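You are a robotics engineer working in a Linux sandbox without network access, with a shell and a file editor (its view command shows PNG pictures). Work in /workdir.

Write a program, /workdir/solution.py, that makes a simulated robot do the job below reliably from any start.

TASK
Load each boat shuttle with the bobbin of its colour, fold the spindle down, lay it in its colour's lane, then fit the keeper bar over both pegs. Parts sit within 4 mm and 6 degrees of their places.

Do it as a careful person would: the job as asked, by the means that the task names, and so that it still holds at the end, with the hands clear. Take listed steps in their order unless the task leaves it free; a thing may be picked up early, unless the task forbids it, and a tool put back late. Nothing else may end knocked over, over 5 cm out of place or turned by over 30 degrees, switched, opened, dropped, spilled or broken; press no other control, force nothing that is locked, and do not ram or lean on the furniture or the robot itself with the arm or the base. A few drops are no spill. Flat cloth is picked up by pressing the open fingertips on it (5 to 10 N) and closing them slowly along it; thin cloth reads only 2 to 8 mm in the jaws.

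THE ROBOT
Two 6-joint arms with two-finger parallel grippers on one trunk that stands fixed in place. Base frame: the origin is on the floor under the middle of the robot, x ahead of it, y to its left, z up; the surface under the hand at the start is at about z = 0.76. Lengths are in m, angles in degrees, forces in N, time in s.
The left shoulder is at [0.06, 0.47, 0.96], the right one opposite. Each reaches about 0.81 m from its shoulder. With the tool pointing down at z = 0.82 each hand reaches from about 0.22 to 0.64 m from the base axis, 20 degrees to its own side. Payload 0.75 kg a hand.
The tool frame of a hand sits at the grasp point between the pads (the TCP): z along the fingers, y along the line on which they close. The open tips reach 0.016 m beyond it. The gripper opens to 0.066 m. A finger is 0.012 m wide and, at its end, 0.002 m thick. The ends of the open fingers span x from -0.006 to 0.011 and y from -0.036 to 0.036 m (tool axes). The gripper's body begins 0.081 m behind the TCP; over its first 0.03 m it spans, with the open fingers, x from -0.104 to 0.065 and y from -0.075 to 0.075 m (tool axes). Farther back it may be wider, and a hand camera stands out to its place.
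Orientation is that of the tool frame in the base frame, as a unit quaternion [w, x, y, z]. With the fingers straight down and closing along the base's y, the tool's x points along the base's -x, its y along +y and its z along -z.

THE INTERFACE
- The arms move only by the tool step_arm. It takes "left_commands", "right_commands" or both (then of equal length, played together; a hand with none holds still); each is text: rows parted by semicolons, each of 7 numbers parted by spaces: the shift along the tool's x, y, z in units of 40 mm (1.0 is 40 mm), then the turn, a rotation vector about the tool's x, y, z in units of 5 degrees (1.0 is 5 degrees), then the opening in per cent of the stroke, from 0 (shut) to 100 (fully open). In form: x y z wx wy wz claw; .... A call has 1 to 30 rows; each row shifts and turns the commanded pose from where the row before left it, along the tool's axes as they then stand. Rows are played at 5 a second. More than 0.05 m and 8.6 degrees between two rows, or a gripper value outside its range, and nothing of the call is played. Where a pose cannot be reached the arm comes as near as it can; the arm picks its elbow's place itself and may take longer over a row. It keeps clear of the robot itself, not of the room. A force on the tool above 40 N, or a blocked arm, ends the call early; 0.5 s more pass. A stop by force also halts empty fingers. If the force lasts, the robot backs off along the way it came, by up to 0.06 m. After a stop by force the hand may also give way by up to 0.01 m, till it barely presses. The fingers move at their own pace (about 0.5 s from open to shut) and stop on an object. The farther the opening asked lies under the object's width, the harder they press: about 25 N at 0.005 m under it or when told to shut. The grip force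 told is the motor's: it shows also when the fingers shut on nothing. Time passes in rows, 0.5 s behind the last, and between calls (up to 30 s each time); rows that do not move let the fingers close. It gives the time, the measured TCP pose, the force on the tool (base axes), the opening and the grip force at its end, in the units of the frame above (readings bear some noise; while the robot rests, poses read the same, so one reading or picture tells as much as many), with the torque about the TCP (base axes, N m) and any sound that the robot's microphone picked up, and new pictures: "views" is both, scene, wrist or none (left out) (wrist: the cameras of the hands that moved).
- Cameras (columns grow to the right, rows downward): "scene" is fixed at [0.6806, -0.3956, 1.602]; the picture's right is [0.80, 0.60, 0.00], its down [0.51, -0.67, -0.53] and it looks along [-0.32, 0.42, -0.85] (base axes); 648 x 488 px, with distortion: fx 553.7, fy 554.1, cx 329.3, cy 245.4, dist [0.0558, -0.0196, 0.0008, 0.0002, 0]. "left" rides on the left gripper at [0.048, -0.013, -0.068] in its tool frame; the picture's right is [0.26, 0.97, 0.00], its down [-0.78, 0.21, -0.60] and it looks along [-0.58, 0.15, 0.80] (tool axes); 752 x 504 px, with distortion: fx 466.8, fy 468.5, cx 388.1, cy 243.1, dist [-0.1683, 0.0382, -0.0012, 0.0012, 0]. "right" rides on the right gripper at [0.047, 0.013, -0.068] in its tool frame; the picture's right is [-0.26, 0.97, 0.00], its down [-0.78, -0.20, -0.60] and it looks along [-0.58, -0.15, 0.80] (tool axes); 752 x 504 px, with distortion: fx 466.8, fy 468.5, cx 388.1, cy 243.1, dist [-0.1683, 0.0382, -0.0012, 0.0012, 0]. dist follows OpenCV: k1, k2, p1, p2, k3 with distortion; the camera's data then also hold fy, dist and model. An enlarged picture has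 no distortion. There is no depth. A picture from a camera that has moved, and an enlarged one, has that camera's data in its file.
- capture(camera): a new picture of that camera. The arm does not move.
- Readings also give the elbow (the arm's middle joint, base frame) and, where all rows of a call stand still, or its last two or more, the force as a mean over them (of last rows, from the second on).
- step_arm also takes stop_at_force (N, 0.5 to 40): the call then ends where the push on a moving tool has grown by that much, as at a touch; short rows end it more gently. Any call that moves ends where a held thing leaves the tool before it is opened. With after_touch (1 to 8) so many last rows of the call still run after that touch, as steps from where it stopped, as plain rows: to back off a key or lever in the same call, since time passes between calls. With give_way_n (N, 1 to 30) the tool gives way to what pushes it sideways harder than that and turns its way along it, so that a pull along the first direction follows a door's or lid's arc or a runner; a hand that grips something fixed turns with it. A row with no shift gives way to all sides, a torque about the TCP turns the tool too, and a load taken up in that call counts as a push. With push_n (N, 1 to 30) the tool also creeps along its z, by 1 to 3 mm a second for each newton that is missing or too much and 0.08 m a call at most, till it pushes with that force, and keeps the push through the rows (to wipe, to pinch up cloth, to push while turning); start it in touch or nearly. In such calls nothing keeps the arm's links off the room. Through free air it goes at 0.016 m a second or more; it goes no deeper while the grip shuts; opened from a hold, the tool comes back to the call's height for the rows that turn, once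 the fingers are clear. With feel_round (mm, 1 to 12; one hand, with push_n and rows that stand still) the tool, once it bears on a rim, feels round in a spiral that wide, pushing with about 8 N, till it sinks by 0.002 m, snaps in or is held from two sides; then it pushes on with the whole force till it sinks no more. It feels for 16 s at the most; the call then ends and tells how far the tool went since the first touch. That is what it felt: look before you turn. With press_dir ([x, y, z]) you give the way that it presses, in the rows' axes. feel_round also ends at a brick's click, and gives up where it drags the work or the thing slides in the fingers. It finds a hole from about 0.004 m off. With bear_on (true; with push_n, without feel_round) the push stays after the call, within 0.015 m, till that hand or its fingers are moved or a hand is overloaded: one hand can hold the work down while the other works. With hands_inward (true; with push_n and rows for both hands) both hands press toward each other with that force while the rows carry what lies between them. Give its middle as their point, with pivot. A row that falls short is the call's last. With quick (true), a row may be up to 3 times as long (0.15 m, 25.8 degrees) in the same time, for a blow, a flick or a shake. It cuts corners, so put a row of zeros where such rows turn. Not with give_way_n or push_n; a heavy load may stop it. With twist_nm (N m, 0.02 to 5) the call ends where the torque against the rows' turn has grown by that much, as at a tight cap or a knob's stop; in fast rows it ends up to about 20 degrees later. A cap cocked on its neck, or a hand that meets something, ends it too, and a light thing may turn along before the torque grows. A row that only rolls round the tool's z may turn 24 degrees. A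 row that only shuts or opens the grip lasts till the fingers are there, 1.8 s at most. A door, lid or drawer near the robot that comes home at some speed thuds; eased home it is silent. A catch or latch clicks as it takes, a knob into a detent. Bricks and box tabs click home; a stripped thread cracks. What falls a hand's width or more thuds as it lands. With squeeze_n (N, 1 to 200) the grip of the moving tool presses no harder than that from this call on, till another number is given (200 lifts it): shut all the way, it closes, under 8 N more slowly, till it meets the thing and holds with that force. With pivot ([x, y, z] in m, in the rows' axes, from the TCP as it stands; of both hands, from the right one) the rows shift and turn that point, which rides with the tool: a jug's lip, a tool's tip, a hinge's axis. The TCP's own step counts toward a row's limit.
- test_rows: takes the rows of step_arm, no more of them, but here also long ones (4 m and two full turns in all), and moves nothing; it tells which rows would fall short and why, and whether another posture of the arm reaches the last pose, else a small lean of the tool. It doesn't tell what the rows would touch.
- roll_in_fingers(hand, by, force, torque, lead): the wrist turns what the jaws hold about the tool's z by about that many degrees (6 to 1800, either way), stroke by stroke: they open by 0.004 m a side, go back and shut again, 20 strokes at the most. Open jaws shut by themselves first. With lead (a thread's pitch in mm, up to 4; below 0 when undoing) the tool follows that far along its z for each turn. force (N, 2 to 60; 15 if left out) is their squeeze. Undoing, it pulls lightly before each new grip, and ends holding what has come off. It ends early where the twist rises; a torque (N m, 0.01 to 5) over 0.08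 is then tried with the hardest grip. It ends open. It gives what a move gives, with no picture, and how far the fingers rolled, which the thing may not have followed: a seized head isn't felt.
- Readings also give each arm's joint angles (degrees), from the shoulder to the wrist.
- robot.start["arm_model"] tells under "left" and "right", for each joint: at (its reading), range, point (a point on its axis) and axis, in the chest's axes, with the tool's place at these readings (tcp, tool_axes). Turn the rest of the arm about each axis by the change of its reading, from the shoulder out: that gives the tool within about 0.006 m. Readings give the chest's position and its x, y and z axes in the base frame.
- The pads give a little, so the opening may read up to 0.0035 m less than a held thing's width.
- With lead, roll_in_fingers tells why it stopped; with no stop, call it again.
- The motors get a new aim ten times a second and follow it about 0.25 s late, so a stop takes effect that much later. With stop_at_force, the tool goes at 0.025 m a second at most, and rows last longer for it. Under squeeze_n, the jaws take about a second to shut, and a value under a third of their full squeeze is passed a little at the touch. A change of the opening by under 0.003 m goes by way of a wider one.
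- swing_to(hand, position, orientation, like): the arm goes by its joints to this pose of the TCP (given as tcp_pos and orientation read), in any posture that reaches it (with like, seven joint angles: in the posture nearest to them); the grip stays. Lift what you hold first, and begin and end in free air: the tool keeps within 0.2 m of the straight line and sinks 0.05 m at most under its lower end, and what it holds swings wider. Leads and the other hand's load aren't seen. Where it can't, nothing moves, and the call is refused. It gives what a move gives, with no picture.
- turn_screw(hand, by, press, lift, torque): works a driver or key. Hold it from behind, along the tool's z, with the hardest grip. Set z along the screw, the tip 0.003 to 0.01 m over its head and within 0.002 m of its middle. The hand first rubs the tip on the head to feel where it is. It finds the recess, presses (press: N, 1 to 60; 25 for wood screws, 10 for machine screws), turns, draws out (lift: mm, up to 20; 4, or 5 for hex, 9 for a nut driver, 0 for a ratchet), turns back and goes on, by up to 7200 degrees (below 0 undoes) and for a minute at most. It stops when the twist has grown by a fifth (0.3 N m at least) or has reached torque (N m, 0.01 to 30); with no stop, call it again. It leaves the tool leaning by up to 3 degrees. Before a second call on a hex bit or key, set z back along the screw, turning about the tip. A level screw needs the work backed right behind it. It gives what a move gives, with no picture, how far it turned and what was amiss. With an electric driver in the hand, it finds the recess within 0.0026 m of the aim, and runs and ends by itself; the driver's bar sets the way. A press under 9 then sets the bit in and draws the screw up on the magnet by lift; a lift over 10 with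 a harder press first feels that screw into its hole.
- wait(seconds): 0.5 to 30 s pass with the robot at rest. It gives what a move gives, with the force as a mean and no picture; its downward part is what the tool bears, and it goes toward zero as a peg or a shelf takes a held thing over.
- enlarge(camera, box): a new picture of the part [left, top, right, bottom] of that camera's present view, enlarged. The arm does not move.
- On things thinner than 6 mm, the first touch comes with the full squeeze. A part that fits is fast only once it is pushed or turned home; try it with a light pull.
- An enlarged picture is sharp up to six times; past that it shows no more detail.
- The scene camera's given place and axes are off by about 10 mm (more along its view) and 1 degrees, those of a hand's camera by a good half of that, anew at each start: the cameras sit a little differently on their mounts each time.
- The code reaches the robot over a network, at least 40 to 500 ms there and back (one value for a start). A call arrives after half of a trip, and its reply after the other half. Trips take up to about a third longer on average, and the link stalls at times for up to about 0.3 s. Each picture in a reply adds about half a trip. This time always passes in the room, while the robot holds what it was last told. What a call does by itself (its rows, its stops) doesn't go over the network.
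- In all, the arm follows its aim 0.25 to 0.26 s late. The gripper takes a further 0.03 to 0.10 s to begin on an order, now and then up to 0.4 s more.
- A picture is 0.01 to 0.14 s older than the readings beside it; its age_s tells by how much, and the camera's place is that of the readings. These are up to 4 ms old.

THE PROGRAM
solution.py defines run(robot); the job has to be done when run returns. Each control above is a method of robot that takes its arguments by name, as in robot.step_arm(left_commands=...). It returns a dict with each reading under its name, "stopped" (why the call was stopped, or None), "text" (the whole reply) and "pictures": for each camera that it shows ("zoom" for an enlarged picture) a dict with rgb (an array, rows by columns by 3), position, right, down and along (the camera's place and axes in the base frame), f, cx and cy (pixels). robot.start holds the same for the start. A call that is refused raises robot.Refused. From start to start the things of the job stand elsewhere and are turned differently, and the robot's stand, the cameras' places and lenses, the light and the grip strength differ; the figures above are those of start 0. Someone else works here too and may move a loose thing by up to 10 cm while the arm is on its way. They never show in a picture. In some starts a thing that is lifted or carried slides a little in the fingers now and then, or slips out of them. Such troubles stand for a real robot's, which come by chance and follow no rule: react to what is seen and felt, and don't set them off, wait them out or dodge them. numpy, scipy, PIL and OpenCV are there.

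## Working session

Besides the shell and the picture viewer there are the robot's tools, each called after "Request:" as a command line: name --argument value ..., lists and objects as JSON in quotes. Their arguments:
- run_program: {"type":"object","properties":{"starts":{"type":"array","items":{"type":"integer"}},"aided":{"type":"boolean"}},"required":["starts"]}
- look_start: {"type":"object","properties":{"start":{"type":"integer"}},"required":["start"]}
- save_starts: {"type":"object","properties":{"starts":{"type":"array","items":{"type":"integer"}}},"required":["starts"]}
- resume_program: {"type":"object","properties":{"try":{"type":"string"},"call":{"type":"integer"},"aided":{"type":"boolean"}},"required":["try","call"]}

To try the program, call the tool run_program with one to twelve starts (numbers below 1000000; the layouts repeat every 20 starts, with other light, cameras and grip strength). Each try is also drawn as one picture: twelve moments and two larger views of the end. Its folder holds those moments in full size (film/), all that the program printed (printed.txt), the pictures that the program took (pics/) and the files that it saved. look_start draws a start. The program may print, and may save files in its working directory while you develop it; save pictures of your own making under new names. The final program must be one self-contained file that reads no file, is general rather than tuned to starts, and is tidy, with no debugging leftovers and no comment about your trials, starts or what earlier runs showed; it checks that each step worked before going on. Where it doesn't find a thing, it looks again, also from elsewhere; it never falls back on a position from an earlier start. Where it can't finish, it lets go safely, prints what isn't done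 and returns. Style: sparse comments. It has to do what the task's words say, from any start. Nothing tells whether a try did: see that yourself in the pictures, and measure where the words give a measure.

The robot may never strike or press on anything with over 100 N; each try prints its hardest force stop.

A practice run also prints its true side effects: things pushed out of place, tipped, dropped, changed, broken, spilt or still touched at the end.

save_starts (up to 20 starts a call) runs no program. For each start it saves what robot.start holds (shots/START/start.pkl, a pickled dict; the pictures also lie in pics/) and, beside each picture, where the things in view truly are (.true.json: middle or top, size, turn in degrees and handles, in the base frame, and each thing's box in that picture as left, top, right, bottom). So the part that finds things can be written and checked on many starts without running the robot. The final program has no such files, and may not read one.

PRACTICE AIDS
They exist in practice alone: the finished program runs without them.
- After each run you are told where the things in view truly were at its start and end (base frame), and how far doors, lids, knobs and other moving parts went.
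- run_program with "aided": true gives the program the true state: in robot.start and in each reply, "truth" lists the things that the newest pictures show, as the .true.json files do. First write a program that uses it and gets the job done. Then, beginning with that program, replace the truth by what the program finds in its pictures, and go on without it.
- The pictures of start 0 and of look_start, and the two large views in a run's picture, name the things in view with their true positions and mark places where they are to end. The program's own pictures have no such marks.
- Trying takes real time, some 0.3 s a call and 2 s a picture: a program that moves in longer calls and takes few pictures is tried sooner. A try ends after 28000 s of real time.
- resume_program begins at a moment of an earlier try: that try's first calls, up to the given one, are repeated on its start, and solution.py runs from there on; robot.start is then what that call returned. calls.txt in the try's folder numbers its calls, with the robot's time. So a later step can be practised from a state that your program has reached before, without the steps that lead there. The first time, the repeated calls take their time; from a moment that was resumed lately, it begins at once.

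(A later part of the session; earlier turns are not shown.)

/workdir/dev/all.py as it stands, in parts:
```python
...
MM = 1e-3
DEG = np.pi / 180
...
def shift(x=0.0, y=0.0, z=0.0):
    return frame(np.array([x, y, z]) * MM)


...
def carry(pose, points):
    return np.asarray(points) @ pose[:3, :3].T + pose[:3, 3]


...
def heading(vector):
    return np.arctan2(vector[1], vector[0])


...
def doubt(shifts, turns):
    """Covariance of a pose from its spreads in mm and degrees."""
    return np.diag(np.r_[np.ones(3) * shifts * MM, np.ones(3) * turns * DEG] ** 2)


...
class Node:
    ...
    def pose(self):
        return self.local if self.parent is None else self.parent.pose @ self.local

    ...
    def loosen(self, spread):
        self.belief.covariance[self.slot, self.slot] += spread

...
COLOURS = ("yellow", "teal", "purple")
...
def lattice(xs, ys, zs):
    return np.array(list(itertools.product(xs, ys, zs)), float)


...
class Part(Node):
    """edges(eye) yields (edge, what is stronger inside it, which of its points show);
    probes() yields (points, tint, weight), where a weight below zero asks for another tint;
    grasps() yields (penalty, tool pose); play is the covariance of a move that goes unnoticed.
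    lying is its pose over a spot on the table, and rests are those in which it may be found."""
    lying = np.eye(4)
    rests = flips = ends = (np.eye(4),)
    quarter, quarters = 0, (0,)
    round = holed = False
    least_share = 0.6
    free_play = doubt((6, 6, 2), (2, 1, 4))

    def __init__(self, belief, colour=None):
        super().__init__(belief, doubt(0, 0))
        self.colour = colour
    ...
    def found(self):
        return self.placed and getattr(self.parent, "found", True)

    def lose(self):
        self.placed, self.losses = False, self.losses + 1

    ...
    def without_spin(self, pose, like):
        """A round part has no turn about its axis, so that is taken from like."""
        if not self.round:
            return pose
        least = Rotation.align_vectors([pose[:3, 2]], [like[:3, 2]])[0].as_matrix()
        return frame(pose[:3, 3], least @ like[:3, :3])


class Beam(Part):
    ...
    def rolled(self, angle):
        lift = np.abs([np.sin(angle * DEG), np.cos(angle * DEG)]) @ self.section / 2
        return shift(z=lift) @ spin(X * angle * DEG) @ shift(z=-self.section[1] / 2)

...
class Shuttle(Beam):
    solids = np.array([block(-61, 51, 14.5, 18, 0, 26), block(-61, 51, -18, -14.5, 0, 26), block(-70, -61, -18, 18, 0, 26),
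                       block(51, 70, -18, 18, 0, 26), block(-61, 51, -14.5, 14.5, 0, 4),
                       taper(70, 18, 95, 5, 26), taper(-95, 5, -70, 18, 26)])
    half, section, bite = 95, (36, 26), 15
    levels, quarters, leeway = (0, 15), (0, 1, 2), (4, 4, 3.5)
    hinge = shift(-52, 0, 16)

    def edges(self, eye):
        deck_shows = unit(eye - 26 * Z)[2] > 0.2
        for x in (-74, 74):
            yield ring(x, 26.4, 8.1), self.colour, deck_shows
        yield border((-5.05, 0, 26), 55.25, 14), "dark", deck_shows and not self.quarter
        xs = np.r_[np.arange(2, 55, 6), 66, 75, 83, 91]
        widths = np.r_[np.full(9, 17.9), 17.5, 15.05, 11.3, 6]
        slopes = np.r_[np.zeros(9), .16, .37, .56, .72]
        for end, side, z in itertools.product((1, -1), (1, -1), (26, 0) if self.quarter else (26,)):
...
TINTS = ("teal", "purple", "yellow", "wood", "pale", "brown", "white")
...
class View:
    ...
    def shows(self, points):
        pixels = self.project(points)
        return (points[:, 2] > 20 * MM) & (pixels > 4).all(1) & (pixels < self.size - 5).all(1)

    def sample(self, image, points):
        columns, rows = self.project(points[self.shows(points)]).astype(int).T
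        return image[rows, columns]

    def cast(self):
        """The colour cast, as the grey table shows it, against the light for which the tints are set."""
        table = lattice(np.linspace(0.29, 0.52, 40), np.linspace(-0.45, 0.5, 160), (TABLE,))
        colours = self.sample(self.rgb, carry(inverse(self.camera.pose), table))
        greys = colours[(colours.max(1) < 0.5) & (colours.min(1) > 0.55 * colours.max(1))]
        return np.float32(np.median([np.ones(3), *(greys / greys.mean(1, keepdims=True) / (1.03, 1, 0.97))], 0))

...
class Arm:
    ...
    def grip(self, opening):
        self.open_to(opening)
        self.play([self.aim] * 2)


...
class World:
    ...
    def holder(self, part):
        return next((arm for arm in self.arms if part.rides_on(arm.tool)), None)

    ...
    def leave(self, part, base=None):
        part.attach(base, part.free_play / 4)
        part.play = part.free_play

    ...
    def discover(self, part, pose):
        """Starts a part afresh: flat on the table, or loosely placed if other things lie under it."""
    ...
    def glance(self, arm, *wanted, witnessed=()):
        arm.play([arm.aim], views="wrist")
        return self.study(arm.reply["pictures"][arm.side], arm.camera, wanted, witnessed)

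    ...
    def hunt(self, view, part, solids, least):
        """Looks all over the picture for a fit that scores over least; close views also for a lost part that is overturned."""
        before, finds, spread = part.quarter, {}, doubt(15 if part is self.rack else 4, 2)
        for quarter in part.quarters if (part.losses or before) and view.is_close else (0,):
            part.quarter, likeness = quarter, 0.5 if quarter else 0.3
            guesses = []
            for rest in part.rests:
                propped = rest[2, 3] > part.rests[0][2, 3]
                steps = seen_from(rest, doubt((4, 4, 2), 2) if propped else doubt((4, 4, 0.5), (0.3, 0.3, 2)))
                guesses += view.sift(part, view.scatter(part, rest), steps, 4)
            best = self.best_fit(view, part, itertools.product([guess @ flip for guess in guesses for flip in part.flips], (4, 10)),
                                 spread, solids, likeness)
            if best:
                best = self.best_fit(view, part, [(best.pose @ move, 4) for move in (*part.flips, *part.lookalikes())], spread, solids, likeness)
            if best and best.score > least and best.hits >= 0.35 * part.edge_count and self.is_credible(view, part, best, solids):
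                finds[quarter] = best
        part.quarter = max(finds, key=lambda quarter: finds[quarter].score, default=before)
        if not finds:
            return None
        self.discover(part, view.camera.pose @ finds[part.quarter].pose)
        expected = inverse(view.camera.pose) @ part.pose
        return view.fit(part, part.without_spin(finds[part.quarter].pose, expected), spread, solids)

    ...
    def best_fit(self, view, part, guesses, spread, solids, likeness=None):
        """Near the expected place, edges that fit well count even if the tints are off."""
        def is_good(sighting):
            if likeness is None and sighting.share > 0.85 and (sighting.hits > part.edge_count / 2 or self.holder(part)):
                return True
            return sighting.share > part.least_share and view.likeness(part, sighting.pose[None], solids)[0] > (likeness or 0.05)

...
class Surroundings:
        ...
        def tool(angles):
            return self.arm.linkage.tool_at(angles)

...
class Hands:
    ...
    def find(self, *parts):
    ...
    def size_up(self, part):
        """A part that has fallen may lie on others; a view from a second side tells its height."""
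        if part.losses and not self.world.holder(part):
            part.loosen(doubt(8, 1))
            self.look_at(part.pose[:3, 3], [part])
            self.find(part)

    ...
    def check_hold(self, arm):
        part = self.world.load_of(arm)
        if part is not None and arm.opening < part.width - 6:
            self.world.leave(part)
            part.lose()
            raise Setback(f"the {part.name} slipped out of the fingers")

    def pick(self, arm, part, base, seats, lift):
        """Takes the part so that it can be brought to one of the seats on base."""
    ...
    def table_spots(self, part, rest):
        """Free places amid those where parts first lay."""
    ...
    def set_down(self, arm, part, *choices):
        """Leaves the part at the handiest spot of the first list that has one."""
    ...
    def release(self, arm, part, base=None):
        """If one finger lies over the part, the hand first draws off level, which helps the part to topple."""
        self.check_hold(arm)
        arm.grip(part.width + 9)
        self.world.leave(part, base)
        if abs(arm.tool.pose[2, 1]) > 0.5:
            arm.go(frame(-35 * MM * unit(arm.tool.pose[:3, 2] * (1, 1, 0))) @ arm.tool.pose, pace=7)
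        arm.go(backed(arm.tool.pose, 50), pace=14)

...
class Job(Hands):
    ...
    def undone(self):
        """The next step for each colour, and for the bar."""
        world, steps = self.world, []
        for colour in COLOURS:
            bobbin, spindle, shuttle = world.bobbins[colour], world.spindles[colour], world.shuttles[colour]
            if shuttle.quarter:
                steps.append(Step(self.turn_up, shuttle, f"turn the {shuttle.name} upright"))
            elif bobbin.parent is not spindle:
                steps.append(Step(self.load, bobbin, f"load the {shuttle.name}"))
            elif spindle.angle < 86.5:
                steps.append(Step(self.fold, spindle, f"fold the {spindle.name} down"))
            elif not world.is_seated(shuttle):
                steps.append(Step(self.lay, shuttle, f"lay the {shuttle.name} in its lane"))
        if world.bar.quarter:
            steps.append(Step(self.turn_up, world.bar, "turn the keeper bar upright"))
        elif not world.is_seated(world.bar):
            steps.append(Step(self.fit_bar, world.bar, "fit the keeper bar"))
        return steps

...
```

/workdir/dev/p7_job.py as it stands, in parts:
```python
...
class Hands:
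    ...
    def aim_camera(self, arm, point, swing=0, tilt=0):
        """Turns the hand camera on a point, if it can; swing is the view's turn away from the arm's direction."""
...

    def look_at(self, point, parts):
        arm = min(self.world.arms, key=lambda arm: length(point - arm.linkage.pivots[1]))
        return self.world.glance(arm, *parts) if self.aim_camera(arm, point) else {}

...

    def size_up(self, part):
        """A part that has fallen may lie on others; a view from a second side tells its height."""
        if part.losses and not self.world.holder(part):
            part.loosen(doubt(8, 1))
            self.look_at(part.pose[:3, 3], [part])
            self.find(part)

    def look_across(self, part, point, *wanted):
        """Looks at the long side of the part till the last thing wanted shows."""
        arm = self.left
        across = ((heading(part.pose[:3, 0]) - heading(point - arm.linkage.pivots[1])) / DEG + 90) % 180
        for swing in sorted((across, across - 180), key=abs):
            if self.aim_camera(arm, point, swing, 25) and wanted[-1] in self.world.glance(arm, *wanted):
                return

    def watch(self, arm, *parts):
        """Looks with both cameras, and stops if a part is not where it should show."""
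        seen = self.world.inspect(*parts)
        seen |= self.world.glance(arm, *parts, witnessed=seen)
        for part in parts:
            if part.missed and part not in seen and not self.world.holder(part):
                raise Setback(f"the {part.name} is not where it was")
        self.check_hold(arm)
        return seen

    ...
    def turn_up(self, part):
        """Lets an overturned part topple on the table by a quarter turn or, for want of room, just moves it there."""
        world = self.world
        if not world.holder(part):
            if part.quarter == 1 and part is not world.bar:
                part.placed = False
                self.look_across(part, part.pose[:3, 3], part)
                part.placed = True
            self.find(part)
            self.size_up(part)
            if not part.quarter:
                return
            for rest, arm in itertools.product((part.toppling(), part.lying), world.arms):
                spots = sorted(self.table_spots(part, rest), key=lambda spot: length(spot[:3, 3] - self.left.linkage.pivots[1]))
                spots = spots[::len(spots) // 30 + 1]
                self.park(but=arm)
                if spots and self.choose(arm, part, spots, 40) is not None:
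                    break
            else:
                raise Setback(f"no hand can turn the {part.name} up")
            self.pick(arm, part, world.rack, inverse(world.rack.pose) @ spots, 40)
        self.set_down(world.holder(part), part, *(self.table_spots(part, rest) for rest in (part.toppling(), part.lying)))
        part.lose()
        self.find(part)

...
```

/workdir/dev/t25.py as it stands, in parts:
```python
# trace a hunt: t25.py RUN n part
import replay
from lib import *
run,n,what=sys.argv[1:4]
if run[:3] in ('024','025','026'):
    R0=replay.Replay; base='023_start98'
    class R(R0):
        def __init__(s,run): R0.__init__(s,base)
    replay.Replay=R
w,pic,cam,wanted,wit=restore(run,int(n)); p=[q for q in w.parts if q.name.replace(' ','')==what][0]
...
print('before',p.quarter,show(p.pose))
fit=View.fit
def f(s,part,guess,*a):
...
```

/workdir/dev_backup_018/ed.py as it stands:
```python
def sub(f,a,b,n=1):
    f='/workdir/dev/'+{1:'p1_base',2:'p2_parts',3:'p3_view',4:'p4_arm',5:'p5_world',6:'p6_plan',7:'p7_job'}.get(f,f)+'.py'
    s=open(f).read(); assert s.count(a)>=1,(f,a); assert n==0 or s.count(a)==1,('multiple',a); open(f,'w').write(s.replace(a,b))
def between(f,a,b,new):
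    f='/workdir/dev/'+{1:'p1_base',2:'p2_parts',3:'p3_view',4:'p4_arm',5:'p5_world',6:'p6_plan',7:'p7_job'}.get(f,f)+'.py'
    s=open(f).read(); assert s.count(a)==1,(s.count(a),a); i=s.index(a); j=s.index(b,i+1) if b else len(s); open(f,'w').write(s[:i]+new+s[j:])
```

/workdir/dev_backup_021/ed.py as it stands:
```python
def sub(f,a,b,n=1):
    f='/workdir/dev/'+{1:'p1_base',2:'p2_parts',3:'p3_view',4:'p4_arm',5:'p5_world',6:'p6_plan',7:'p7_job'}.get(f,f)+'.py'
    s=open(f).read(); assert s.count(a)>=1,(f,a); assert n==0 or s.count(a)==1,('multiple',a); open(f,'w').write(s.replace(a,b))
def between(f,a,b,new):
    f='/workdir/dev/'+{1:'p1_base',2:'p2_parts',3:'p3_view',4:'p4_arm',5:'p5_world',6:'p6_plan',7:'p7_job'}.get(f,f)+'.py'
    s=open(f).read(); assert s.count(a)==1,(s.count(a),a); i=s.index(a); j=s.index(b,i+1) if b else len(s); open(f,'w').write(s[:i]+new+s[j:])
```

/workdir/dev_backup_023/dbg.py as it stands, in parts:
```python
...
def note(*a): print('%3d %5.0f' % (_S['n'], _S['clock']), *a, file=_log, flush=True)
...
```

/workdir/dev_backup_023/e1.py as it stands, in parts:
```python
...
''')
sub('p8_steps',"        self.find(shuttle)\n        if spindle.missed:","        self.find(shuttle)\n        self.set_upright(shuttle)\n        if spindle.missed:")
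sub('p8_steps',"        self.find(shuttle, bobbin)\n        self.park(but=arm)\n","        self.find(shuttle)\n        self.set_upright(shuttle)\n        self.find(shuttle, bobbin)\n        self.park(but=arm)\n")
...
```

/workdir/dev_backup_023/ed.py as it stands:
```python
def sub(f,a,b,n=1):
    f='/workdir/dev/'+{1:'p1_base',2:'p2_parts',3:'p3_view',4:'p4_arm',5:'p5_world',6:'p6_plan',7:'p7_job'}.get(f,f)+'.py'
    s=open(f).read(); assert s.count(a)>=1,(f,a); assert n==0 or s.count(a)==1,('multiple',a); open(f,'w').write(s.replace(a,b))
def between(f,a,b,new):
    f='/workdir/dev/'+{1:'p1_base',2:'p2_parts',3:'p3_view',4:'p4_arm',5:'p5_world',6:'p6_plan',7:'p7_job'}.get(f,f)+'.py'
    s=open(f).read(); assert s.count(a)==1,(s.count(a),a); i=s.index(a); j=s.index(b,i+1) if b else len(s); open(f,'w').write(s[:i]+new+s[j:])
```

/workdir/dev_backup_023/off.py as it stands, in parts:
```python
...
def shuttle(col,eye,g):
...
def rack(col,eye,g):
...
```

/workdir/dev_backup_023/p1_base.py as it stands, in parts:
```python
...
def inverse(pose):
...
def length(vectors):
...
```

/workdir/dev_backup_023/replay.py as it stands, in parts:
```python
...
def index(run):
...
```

```bash
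cd /workdir/dev && cat > e_tmp.py <<'EOF'
from ed import *
sub(7, '''        """If one finger lies over the part, the hand first draws off level, which helps the part to topple."""
        self.check_hold(arm)
        arm.grip(part.width + 9)
        self.world.leave(part, base)
        if abs(arm.tool.pose[2, 1]) > 0.5:
''', '''        """If one finger lies over the part, it stays close and first draws off level, which topples the part."""
        self.check_hold(arm)
        sideways = abs(arm.tool.pose[2, 1]) > 0.5
        arm.grip(part.width + (3 if sideways else 9))
        self.world.leave(part, base)
        if sideways:
''')
sub('p8_steps', '''f"turn the {shuttle.name} upright"''', '''f"turn the {shuttle.name} off its {('side', 'deck')[shuttle.quarter - 1]}"''')
sub('p8_steps', '''"turn the keeper bar upright"''', '''"turn the keeper bar off its side"''')
sub(5, '''        self.discover(part, view.camera.pose @ finds[part.quarter].pose)''', '''        self.discover(part, part.without_spin(view.camera.pose @ finds[part.quarter].pose, part.pose))''')
EOF
python3 e_tmp.py; rm e_tmp.py; cat > topple.py <<'EOF'

# ================= dev only: rolls the last shuttle onto its deck before it is laid
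_lay = Job.lay; _D = dict(done=False)
def lay(self, part):
    w = self.world
    if not _D['done'] and sum(map(w.is_seated, w.shuttles.values())) == 2:
        _D['done'] = True
        for k in range(5):
            if part.quarter == 2: break
            rest = part.rolled(90 * part.quarter + (54, 50)[part.quarter]); part.bite = 8
            spots = sorted(self.table_spots(part, rest), key=lambda spot: length(spot[:3, 3] - self.left.linkage.pivots[1]))
            self.pick(self.left, part, w.rack, inverse(w.rack.pose) @ spots[::len(spots) // 30 + 1], 40)
            self.set_down(self.left, part, self.table_spots(part, rest)); part.lose(); self.find(part); self.size_up(part); note('ROLLED to', part.quarter)
        part.bite = 15
        return
    _lay(self, part)
Job.lay = lay
EOF
cd ..; ./mk.sh dev/topple.py; grep -n TRIES dev/p1_base.py
```

```text
2024 solution.py
20:TRIES = 6
```

Request:
run_program --starts '[143,150,152,155]' --aided true

```text
start 143: the program ran to its end; ended at 654 s after 313 calls; force stops 0; side effects: none; picture: runs/030_start143/film.png
truly, at the start (base frame, m): shuttle rack middle [0.402, 0.108, 0.789], turned 92.0 degrees; purple boat shuttle middle [0.382, 0.342, 0.773], turned 180.0 degrees; purple weft bobbin middle [0.444, -0.071, 0.814], turned -85.0 degrees; yellow boat shuttle middle [0.382, 0.43, 0.773], turned -178.0 degrees; yellow weft bobbin middle [0.325, -0.081, 0.814], turned -85.0 degrees; teal boat shuttle middle [0.396, 0.268, 0.773], turned 173.0 degrees; teal weft bobbin middle [0.385, -0.076, 0.814], turned -85.0 degrees; keeper bar middle [0.441, -0.238, 0.767], turned 129.0 degrees; peg board middle [0.385, -0.076, 0.778], turned -85.0 degrees; teal shuttle spindle middle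 [0.448, 0.261, 0.805], turned to 90.0 degrees (shut 0.0, open 90.0); purple shuttle spindle middle [0.434, 0.342, 0.805], turned to 90.0 degrees (shut 0.0, open 90.0); yarn scale tare button middle [0.594, 0.205, 0.781], slid to -0.0 (shut 0.0, open 0.002); yellow shuttle spindle middle [0.434, 0.432, 0.805], turned to 90.0 degrees (shut 0.0, open 90.0)
truly, at the end (base frame, m): shuttle rack middle [0.402, 0.108, 0.789], turned 92.0 degrees; purple boat shuttle middle [0.402, 0.051, 0.783], turned -178.0 degrees; purple weft bobbin middle [0.4, 0.052, 0.785], turned -88.0 degrees; yellow boat shuttle middle [0.401, 0.108, 0.783], turned -178.0 degrees; yellow weft bobbin middle [0.397, 0.108, 0.785], turned 92.0 degrees; teal boat shuttle middle [0.399, 0.163, 0.783], turned -178.0 degrees; teal weft bobbin middle [0.397, 0.163, 0.785], turned 92.0 degrees; keeper bar middle [0.402, 0.109, 0.806], turned -88.0 degrees; taut yarn hank middle [0.626, -0.55, 0.813], turned -90.0 degrees; teal shuttle spindle middle [0.422, 0.164, 0.786], turned to -0.0 degrees (shut 0.0, open 90.0)
truly, parts that move: teal shuttle spindle turns from 0 (shut) to 90 (open) degrees: 90 at the start, -0 to 90 on the way, -0 at the end; purple shuttle spindle turns from 0 (shut) to 90 (open) degrees: 90 at the start, -0 to 90 on the way, -0 at the end; yarn scale tare button slides from 0 (shut) to 2 (open) mm: -0 at the start, -0 to -0 on the way, -0 at the end; yellow shuttle spindle turns from 0 (shut) to 90 (open) degrees: 90 at the start, -0 to 90 on the way, -0 at the end
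Setback: the left arm stopped: stopped in row 8 (left hand): the held thing left the tool; the commanded pose is now the measured one
All three shuttles are loaded and laid, and the bar is fitted.

start 150: the program ran to its end; ended at 597 s after 306 calls; force stops 0; side effects: none; picture: runs/030_start150/film.png
truly, at the start (base frame, m): shuttle rack middle [0.453, 0.175, 0.789], turned -87.0 degrees; purple boat shuttle middle [0.47, 0.398, 0.773], turned -175.0 degrees; purple weft bobbin middle [0.484, -0.005, 0.814], turned -95.0 degrees; yellow boat shuttle middle [0.483, 0.48, 0.773], turned 6.0 degrees; yellow weft bobbin middle [0.364, 0.005, 0.814], turned -95.0 degrees; teal boat shuttle middle [0.458, 0.33, 0.773], turned 180.0 degrees; teal weft bobbin middle [0.424, 0.0, 0.814], turned -95.0 degrees; keeper bar middle [0.449, -0.16, 0.767], turned 28.0 degrees; peg board middle [0.424, 0.0, 0.778], turned -95.0 degrees; teal shuttle spindle middle [0.51, 0.33, 0.805], turned to 90.0 degrees (shut 0.0, open 90.0); purple shuttle spindle middle [0.522, 0.402, 0.805], turned to 90.0 degrees (shut 0.0, open 90.0); yellow shuttle spindle middle [0.431, 0.474, 0.805], turned to 90.0 degrees (shut 0.0, open 90.0); yarn scale tare button middle [0.644, 0.255, 0.781], slid to -0.0 (shut 0.0, open 0.002)
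truly, at the end (base frame, m): shuttle rack middle [0.453, 0.175, 0.789], turned -87.0 degrees; purple boat shuttle middle [0.45, 0.23, 0.783], turned -177.0 degrees; purple weft bobbin middle [0.448, 0.23, 0.785], turned -87.0 degrees; yellow boat shuttle middle [0.453, 0.176, 0.783], turned 3.0 degrees; yellow weft bobbin middle [0.456, 0.176, 0.785], turned -87.0 degrees; teal boat shuttle middle [0.456, 0.119, 0.783], turned -176.0 degrees; teal weft bobbin middle [0.453, 0.119, 0.785], turned -86.0 degrees; keeper bar middle [0.453, 0.175, 0.806], turned 93.0 degrees; purple shuttle spindle middle [0.473, 0.232, 0.786], turned to -0.0 degrees (shut 0.0, open 90.0); yellow shuttle spindle middle [0.43, 0.174, 0.786], turned to -0.0 degrees (shut 0.0, open 90.0)
truly, parts that move: teal shuttle spindle turns from 0 (shut) to 90 (open) degrees: 90 at the start, -0 to 90 on the way, -0 at the end; purple shuttle spindle turns from 0 (shut) to 90 (open) degrees: 90 at the start, -0 to 90 on the way, -0 at the end; yellow shuttle spindle turns from 0 (shut) to 90 (open) degrees: 90 at the start, -0 to 90 on the way, -0 at the end; yarn scale tare button slides from 0 (shut) to 2 (open) mm: -0 at the start, -0 to -0 on the way, -0 at the end
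Setback: the left arm stopped: stopped in row 1 (left hand): the held thing left the tool; the commanded pose is now the measured one
All three shuttles are loaded and laid, and the bar is fitted.

start 152: the program ran to its end; ended at 1360 s after 656 calls; force stops 0; side effects: none; picture: runs/030_start152/film.png
truly, at the start (base frame, m): shuttle rack middle [0.353, 0.126, 0.789], turned -89.0 degrees; purple boat shuttle middle [0.35, 0.344, 0.773], turned 176.0 degrees; purple weft bobbin middle [0.384, -0.05, 0.814], turned -82.0 degrees; yellow boat shuttle middle [0.353, 0.419, 0.773], turned -178.0 degrees; yellow weft bobbin middle [0.265, -0.066, 0.814], turned -82.0 degrees; teal boat shuttle middle [0.351, 0.276, 0.773], turned 178.0 degrees; teal weft bobbin middle [0.324, -0.058, 0.814], turned -82.0 degrees; keeper bar middle [0.388, -0.221, 0.767], turned 118.0 degrees; teal shuttle spindle middle [0.403, 0.274, 0.805], turned to 90.0 degrees (shut 0.0, open 90.0); peg board middle [0.324, -0.058, 0.778], turned -82.0 degrees; purple shuttle spindle middle [0.402, 0.34, 0.805], turned to 90.0 degrees (shut 0.0, open 90.0); yarn scale tare button middle [0.544, 0.205, 0.781], slid to -0.0 (shut 0.0, open 0.002); yellow shuttle spindle middle [0.405, 0.421, 0.805], turned to 90.0 degrees (shut 0.0, open 90.0); yarn scale middle [0.63, 0.26, 0.771], turned -90.0 degrees
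truly, at the end (base frame, m): shuttle rack middle [0.354, 0.125, 0.789], turned -89.0 degrees; purple boat shuttle middle [0.352, 0.182, 0.783], turned -179.0 degrees; purple weft bobbin middle [0.35, 0.182, 0.785], turned -89.0 degrees; yellow boat shuttle middle [0.355, 0.124, 0.783], turned -179.0 degrees; yellow weft bobbin middle [0.353, 0.124, 0.785], turned -89.0 degrees; teal boat shuttle middle [0.354, 0.068, 0.783], turned -179.0 degrees; teal weft bobbin middle [0.352, 0.068, 0.785], turned -89.0 degrees; keeper bar middle [0.354, 0.125, 0.806], turned -89.0 degrees; taut yarn hank middle [0.576, -0.55, 0.813], turned -90.0 degrees; purple shuttle spindle middle [0.375, 0.182, 0.786], turned to -0.0 degrees (shut 0.0, open 90.0); yellow shuttle spindle middle [0.378, 0.125, 0.786], turned to -0.0 degrees (shut 0.0, open 90.0); yarn scale tare button middle [0.544, 0.205, 0.781], slid to -0.0 (shut 0.0, open 0.002)
truly, parts that move: teal shuttle spindle turns from 0 (shut) to 90 (open) degrees: 90 at the start, -0 to 90 on the way, -0 at the end; purple shuttle spindle turns from 0 (shut) to 90 (open) degrees: 90 at the start, -0 to 90 on the way, -0 at the end; yarn scale tare button slides from 0 (shut) to 2 (open) mm: -0 at the start, -0 to -0 on the way, -0 at the end; yellow shuttle spindle turns from 0 (shut) to 90 (open) degrees: 90 at the start, -0 to 90 on the way, -0 at the end
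All three shuttles are loaded and laid, and the bar is fitted.

start 155: the program ran to its end; ended at 753 s after 393 calls; force stops 0; side effects: none; picture: runs/030_start155/film.png
truly, at the start (base frame, m): shuttle rack middle [0.36, 0.077, 0.789], turned -88.0 degrees; purple boat shuttle middle [0.323, 0.299, 0.773], turned -174.0 degrees; purple weft bobbin middle [0.436, -0.082, 0.814], turned -82.0 degrees; yellow boat shuttle middle [0.387, 0.368, 0.773], turned 179.0 degrees; yellow weft bobbin middle [0.318, -0.099, 0.814], turned -82.0 degrees; teal boat shuttle middle [0.358, 0.23, 0.773], turned 180.0 degrees; teal weft bobbin middle [0.377, -0.091, 0.814], turned -82.0 degrees; keeper bar middle [0.377, -0.258, 0.767], turned -53.0 degrees; teal shuttle spindle middle [0.41, 0.23, 0.805], turned to 90.0 degrees (shut 0.0, open 90.0); peg board middle [0.377, -0.091, 0.778], turned -82.0 degrees; purple shuttle spindle middle [0.375, 0.305, 0.805], turned to 90.0 degrees (shut 0.0, open 90.0); yarn scale tare button middle [0.544, 0.155, 0.781], slid to -0.0 (shut 0.0, open 0.002); yellow shuttle spindle middle [0.439, 0.366, 0.805], turned to 90.0 degrees (shut 0.0, open 90.0); yarn scale middle [0.63, 0.21, 0.771], turned -90.0 degrees
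truly, at the end (base frame, m): shuttle rack middle [0.36, 0.07, 0.789], turned -87.0 degrees; purple boat shuttle middle [0.356, 0.125, 0.783], turned -177.0 degrees; purple weft bobbin middle [0.354, 0.125, 0.785], turned -87.0 degrees; yellow boat shuttle middle [0.361, 0.07, 0.783], turned 3.0 degrees; yellow weft bobbin middle [0.364, 0.07, 0.785], turned 93.0 degrees; teal boat shuttle middle [0.362, 0.013, 0.783], turned -176.0 degrees; teal weft bobbin middle [0.36, 0.013, 0.785], turned 94.0 degrees; keeper bar middle [0.36, 0.07, 0.806], turned 93.0 degrees; taut yarn hank middle [0.576, -0.6, 0.813], turned -90.0 degrees; purple shuttle spindle middle [0.379, 0.127, 0.786], turned to -0.0 degrees (shut 0.0, open 90.0)
truly, parts that move: teal shuttle spindle turns from 0 (shut) to 90 (open) degrees: 90 at the start, -0 to 90 on the way, -0 at the end; purple shuttle spindle turns from 0 (shut) to 90 (open) degrees: 90 at the start, -0 to 90 on the way, -0 at the end; yarn scale tare button slides from 0 (shut) to 2 (open) mm: -0 at the start, -0 to -0 on the way, -0 at the end; yellow shuttle spindle turns from 0 (shut) to 90 (open) degrees: 90 at the start, -0 to 90 on the way, -0 at the end
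All three shuttles are loaded and laid, and the bar is fitted.
```

```bash
cd /workdir; for s in 143 150 152 155; do echo == $s; grep -n -E "ROLLED|OVERTURNED|SETBACK|turn_up|set_down left|tilt [45][0-9] |survey|lay yellow" runs/030_start$s/log.txt | cut -d: -f2- | cut -c1-110 | awk '$1>200' | head -42; done
```

```text
== 143
226   454 set_down left yellow shuttle
227   458 SETBACK set_down the left arm stopped: stopped in row 8 (left hand): the held thing left the tool; t
230   463 lay yellow shuttle
309   641 survey
== 150
221   423 SETBACK pick the left arm stopped: stopped in row 1 (left hand): the held thing left the tool; the c
224   428 lay yellow shuttle
302   582 survey
== 152
236   425 set_down left yellow shuttle
242   438   grip (39,) -> 38.9 0.1 tilt 54 q [ -7.  37. 110.  44.  78. -61.]
247   445 OVERTURNED yellow shuttle 1
250   455 ROLLED to 1
258   468 set_down left yellow shuttle
264   480   grip (29,) -> 29.4 0.6 tilt 51 q [ -7.  35. 112.  44.  75. -61.]
269   487 OVERTURNED yellow shuttle 2
272   496 ROLLED to 2
272   496 turn_up yellow shuttle
285   520 set_down left yellow shuttle
291   533   grip (39,) -> 38.9 0.1 tilt 52 q [ -7.  36. 111.  44.  76. -62.]
296   540 OVERTURNED yellow shuttle 1
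296   540 turn_up yellow shuttle
298   553 OVERTURNED yellow shuttle 1
310   579 set_down left yellow shuttle
317   600   grip (29,) -> 29.1 1.0 tilt 50 q [ -5.  34. 111.  43.  75. 120.]
322   610 OVERTURNED yellow shuttle 2
322   610 turn_up yellow shuttle
336   640 set_down left yellow shuttle
342   653   grip (39,) -> 38.9 0.0 tilt 53 q [ -7.  36. 110.  45.  77. -61.]
347   660 OVERTURNED yellow shuttle 1
347   660 turn_up yellow shuttle
349   674 OVERTURNED yellow shuttle 1
361   699 set_down left yellow shuttle
367   713   grip (29,) -> 29.2 0.2 tilt 46 q [ 48.  27. 124. -49.  62.  60.]
372   719 OVERTURNED yellow shuttle 2
372   719 turn_up yellow shuttle
384   745 set_down left yellow shuttle
390   758   grip (39,) -> 38.9 0.0 tilt 54 q [ -4.  39. 105.  46.  79. -58.]
395   764 OVERTURNED yellow shuttle 1
395   764 turn_up yellow shuttle
397   777 OVERTURNED yellow shuttle 1
409   802 set_down left yellow shuttle
415   816   grip (29,) -> 29.0 0.4 tilt 46 q [ 48.  26. 124. -49.  61.  59.]
420   822 OVERTURNED yellow shuttle 2
420   822 turn_up yellow shuttle
432   849 set_down left yellow shuttle
438   862   grip (39,) -> 39.1 0.0 tilt 53 q [ -6.  37. 109.  44.  77. -61.]
443   869 OVERTURNED yellow shuttle 1
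443   869 turn_up yellow shuttle
445   882 OVERTURNED yellow shuttle 1
458   909 set_down left yellow shuttle
== 155
224   371 set_down left yellow shuttle
230   384   grip (39,) -> 39.2 0.1 tilt 54 q [  5.  38. 109.  52.  74. -58.]
235   391 OVERTURNED yellow shuttle 1
238   401 ROLLED to 1
247   415 set_down left yellow shuttle
253   427   grip (29,) -> 29.2 0.1 tilt 53 q [  5.  35. 112.  54.  70. -60.]
258   433 OVERTURNED yellow shuttle 2
261   444 OVERTURNED yellow shuttle 2
261   444 ROLLED to 2
261   444 turn_up yellow shuttle
265   452 OVERTURNED yellow shuttle 2
275   472 set_down left yellow shuttle
282   495   grip (39,) -> 39.2 0.1 tilt 54 q [  3.  28. 135.  82.  56. 111.]
287   505 OVERTURNED yellow shuttle 1
287   505 turn_up yellow shuttle
292   534 OVERTURNED yellow shuttle 1
298   560 OVERTURNED yellow shuttle 1
304   577 set_down left yellow shuttle
310   594   grip (29,) -> 29.7 0.0 tilt 48 q [  7.  24. 136.  82.  49. -65.]
314   601 lay yellow shuttle
389   741 survey
```

```bash
cd /workdir; sed -n '/^29[5-9] /p;/^30[0-5] /p' runs/030_start152/log.txt | cut -c1-120; ls runs/030_start152/ov | awk -F_ '$1>=295 && $1<=305' | tr '\n' ' '; C=3 W=620 python3 dev/mont.py v/a.png runs/030_start152/ov 296 298 299 301 304 305
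```

```text
295   540   pic scene  hid:yesh
296   540 OVERTURNED yellow shuttle 1
296   540   pic scene yesh[120/126 x4NEW 3.6mm 1.0d]
296   540 turn_up yellow shuttle
298   553 OVERTURNED yellow shuttle 1
298   553   pic left yesh[74/77 x4NEW 1.9mm 0.7d]
299   553   pic scene yesh[78/78 x7 2.3mm 0.5d]
301   565   pic left yesh[68/75 x0 1.6mm 0.8d]
302   565   pic scene yesh[78/78 x8 3.3mm 0.3d]
302   565 pick left yellow shuttle rack
304   569   pic scene yesh[74/74 x1 0.8mm 0.2d]
305   571   pic left yesh[45/54 x5 0.5mm 0.6d]
295_scene.jpg 296_scene.jpg 298_left.jpg 299_scene.jpg 301_left.jpg 302_scene.jpg 304_scene.jpg 305_left.jpg 
```

View /workdir/v/a.png

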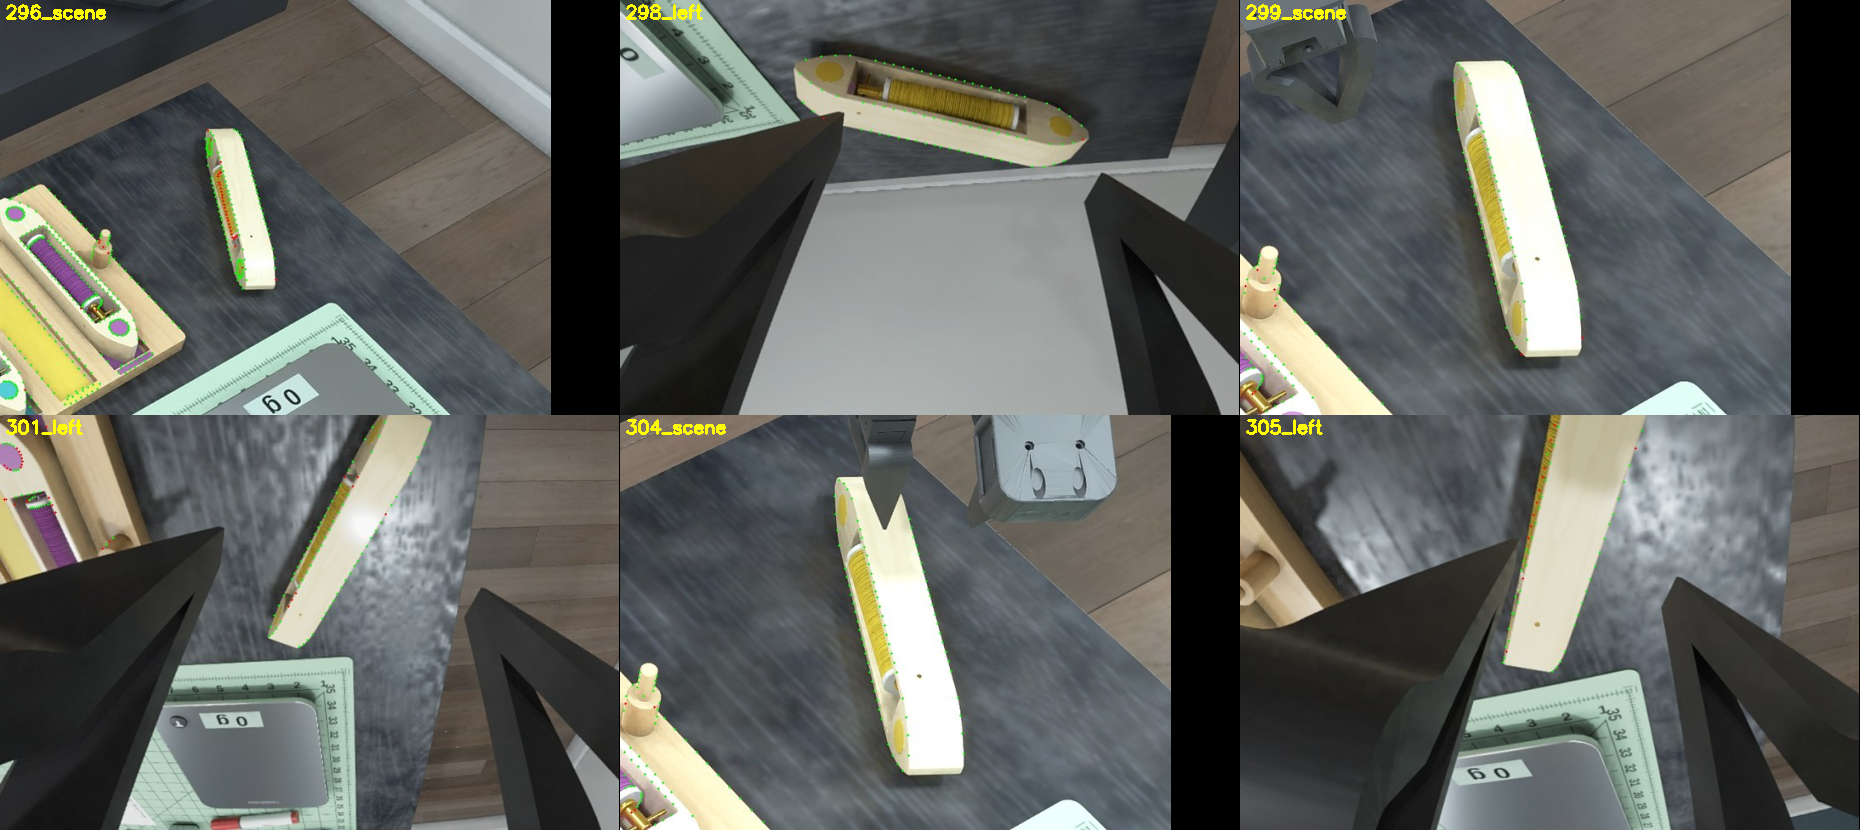

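```bash
cd /workdir; python3 dev/t25.py 030_start152 298 yellowshuttle 1 2>&1 | cut -c1-190 | tail -22
```

```text
1 [359.02 387.05 778.59] yaw 149 pitch 0 roll 90 (4,) -> [366.58 382.35 775.66] yaw 150 pitch 1 roll 89 65 0.86 like 0.51
1 [359.02 387.05 778.59] yaw 149 pitch 0 roll 90 (10,) -> [367.61 380.84 776.37] yaw 150 pitch 0 roll 89 74 0.96 like 0.53
1 [348.12 372.54 791.91] yaw 150 pitch -1 roll 90 (4,) -> [349.8  382.15 784.32] yaw 151 pitch -1 roll 87 44 0.57 like 0.66
1 [348.12 372.54 791.91] yaw 150 pitch -1 roll 90 (10,) -> [367.35 380.46 776.81] yaw 150 pitch 0 roll 89 76 0.99 like 0.54
1 [348.12 372.54 791.91] yaw -30 pitch 1 roll 90 (4,) -> [353.03 378.88 785.55] yaw -28 pitch 2 roll 94 41 0.33 like 0.76
1 [348.12 372.54 791.91] yaw -30 pitch 1 roll 90 (10,) -> [359.17 370.71 789.64] yaw -29 pitch 1 roll 95 61 0.49 like 0.66
1 [347.65 372.56 791.71] yaw -30 pitch 1 roll 90 (4,) -> [352.54 379.33 785.39] yaw -29 pitch 1 roll 94 44 0.35 like 0.75
1 [347.65 372.56 791.71] yaw -30 pitch 1 roll 90 (10,) -> [358.82 370.52 790.01] yaw -29 pitch 0 roll 95 59 0.48 like 0.66
1 [347.65 372.56 791.71] yaw 150 pitch -1 roll 90 (4,) -> [349.97 380.25 785.96] yaw 151 pitch -1 roll 86 40 0.51 like 0.70
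1 [347.65 372.56 791.71] yaw 150 pitch -1 roll 90 (10,) -> [363.83 379.09 779.1 ] yaw 149 pitch 1 roll 83 64 0.83 like 0.67
1 [365.06 363.82 790.45] yaw -36 pitch -3 roll 90 (4,) -> [364.88 368.79 786.9 ] yaw -34 pitch -3 roll 92 56 0.45 like 0.68
1 [365.06 363.82 790.45] yaw -36 pitch -3 roll 90 (10,) -> [364.36 371.72 783.45] yaw -35 pitch -4 roll 89 57 0.46 like 0.43
1 [365.06 363.82 790.45] yaw 144 pitch 3 roll 90 (4,) -> [366.03 366.42 786.24] yaw 146 pitch 3 roll 92 43 0.56 like 0.46
1 [365.06 363.82 790.45] yaw 144 pitch 3 roll 90 (10,) -> [361.56 363.67 789.61] yaw 142 pitch 6 roll 88 35 0.45 like 0.54
1 [380.17 349.12 794.19] yaw -31 pitch 1 roll 91 (4,) -> [378.52 348.26 793.44] yaw -32 pitch 0 roll 90 22 0.18 like 0.62
1 [380.17 349.12 794.19] yaw -31 pitch 1 roll 91 (10,) -> [375.47 342.38 798.06] yaw -30 pitch 0 roll 90 42 0.34 like 0.47
1 [380.17 349.12 794.19] yaw 149 pitch -1 roll 89 (4,) -> [378.9  348.82 792.88] yaw 149 pitch -1 roll 91 20 0.26 like 0.62
1 [380.17 349.12 794.19] yaw 149 pitch -1 roll 89 (10,) -> [377.88 348.95 793.05] yaw 150 pitch -0 roll 88 38 0.50 like 0.52
1 [367.59 379.64 777.44] yaw -29 pitch 1 roll 91 (4,) -> [367.65 379.55 777.5 ] yaw -29 pitch 1 roll 91 97 0.78 like 0.56
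1 [367.59 379.64 777.44] yaw 151 pitch -1 roll 89 (4,) -> [368.12 380.7  776.25] yaw 151 pitch -0 roll 89 74 0.96 like 0.53
1 [368.12 380.7  776.25] yaw 151 pitch -0 roll 89 () -> [368.12 380.73 776.23] yaw 150 pitch -0 roll 89 74 0.96 like 0.53
after 1 [367.74 380.33 776.79] yaw 150 pitch -0 roll 89
```

```bash
cd /workdir/dev && cat > e_tmp.py <<'EOF'
from ed import *
sub(2, '''    lying is its pose over a spot on the table, and rests are those in which it may be found."""
    lying = np.eye(4)
''', '''    lying is its pose over a spot on the table, rests are those in which it may be found, and blanks bear no colour."""
    lying, blanks = np.eye(4), np.zeros((0, 3))
''')
sub(2, '''    hinge = shift(-52, 0, 16)
''', '''    hinge = shift(-52, 0, 16)
    blanks = property(lambda self: lattice((-77, -71, 71, 77), (-3, 3), (0,) if self.quarter else ()))
''')
sub(3, '''    def cast(self):''', '''    def is_blank(self, points):
        return all(self.sample(self.tints[TINTS.index(colour)], points).sum() <= 0 for colour in COLOURS)

    def cast(self):''')
sub(5, '''        def is_good(sighting):
''', '''        def is_good(sighting):
            if not view.is_blank(carry(sighting.pose, part.blanks * MM)):
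                return False
''')
sub(2, "    return np.array(list(itertools.product(xs, ys, zs)), float)", "    return np.array(list(itertools.product(xs, ys, zs)), float).reshape(-1, 3)")
sub(7, '''            if part.quarter == 1 and part is not world.bar:
                part.placed = False
                self.look_across(part, part.pose[:3, 3], part)
                part.placed = True
''', '')
between(7, '    def size_up(self, part):', '    def watch(self', '''    def size_up(self, part):
        """A second view tells how high a fallen part lies and, if it is on its side, which way it faces."""
        if part.losses and not self.world.holder(part):
            part.loosen(doubt(8, 1))
            if part.quarter == 1:
                self.look_across(part, part.pose[:3, 3], part)
            else:
                self.look_at(part.pose[:3, 3], [part])
            self.find(part)

    def look_across(self, part, point, *wanted):
        """Looks at the long side of the part till the last thing wanted shows."""
        arm = self.nearest_arm(point)
        across = ((heading(part.pose[:3, 0]) - heading(point - arm.linkage.pivots[1])) / DEG + 90) % 180
        for swing in sorted((across, across - 180), key=abs):
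            if self.aim_camera(arm, point, swing, 25) and wanted[-1] in self.world.glance(arm, *wanted):
                return

''')
sub(7, '''    def look_at(self, point, parts):
        arm = min(self.world.arms, key=lambda arm: length(point - arm.linkage.pivots[1]))
''', '''    def nearest_arm(self, point):
        return min(self.world.arms, key=lambda arm: length(point - arm.linkage.pivots[1]))

    def look_at(self, point, parts):
        arm = self.nearest_arm(point)
''')
EOF
cat ed.py; python3 e_tmp.py; rm e_tmp.py; cd ..; grep -n "def size_up" -A24 dev/p7_job.py | tail -8;  python3 dev/t17.py 030_start152:298 030_start152:299 030_start152:301 030_start152:349 027_start118:383 030_start155:292 2>&1 | cut -c1-200
```

```text
def sub(f,a,b,n=1):
    f='/workdir/dev/'+{1:'p1_base',2:'p2_parts',3:'p3_view',4:'p4_arm',5:'p5_world',6:'p6_plan',7:'p7_job'}.get(f,f)+'.py'
    s=open(f).read(); assert s.count(a)>=1,(f,a); assert n==0 or s.count(a)==1,('multiple',a); open(f,'w').write(s.replace(a,b))
def between(f,a,b,new):
    f='/workdir/dev/'+{1:'p1_base',2:'p2_parts',3:'p3_view',4:'p4_arm',5:'p5_world',6:'p6_plan',7:'p7_job'}.get(f,f)+'.py'
    s=open(f).read(); assert s.count(a)==1,(s.count(a),a); i=s.index(a); j=s.index(b,i+1) if b else len(s); open(f,'w').write(s[:i]+new+s[j:])
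179-
180-    def watch(self, arm, *parts):
181-        """Looks with both cameras, and stops if a part is not where it should show."""
182-        seen = self.world.inspect(*parts)
183-        seen |= self.world.glance(arm, *parts, witnessed=seen)
184-        for part in parts:
185-            if part.missed and part not in seen and not self.world.holder(part):
186-                raise Setback(f"the {part.name} is not where it was")
030_start152:298 5.0s yellow shuttle 97 0.78 False [ 0.69 -0.15 -0.19 -0.07  0.42 -0.45]
030_start152:299 5.5s yellow shuttle 113 0.90 False [-38.91   0.62   6.05   0.   179.84  -0.09]
030_start152:301 4.3s yellow shuttle 70 0.93 False [-40.03  -0.45   2.96   0.16 179.94   0.64]
030_start152:349 4.4s yellow shuttle 94 0.75 False [ 0.64  0.21 -0.35 -0.19  0.43 -0.51]
027_start118:383 5.4s yellow shuttle 78 0.65 False [-0.16  0.14 -0.03  0.15 -0.03 -0.08]
030_start155:292 4.3s yellow shuttle no
```

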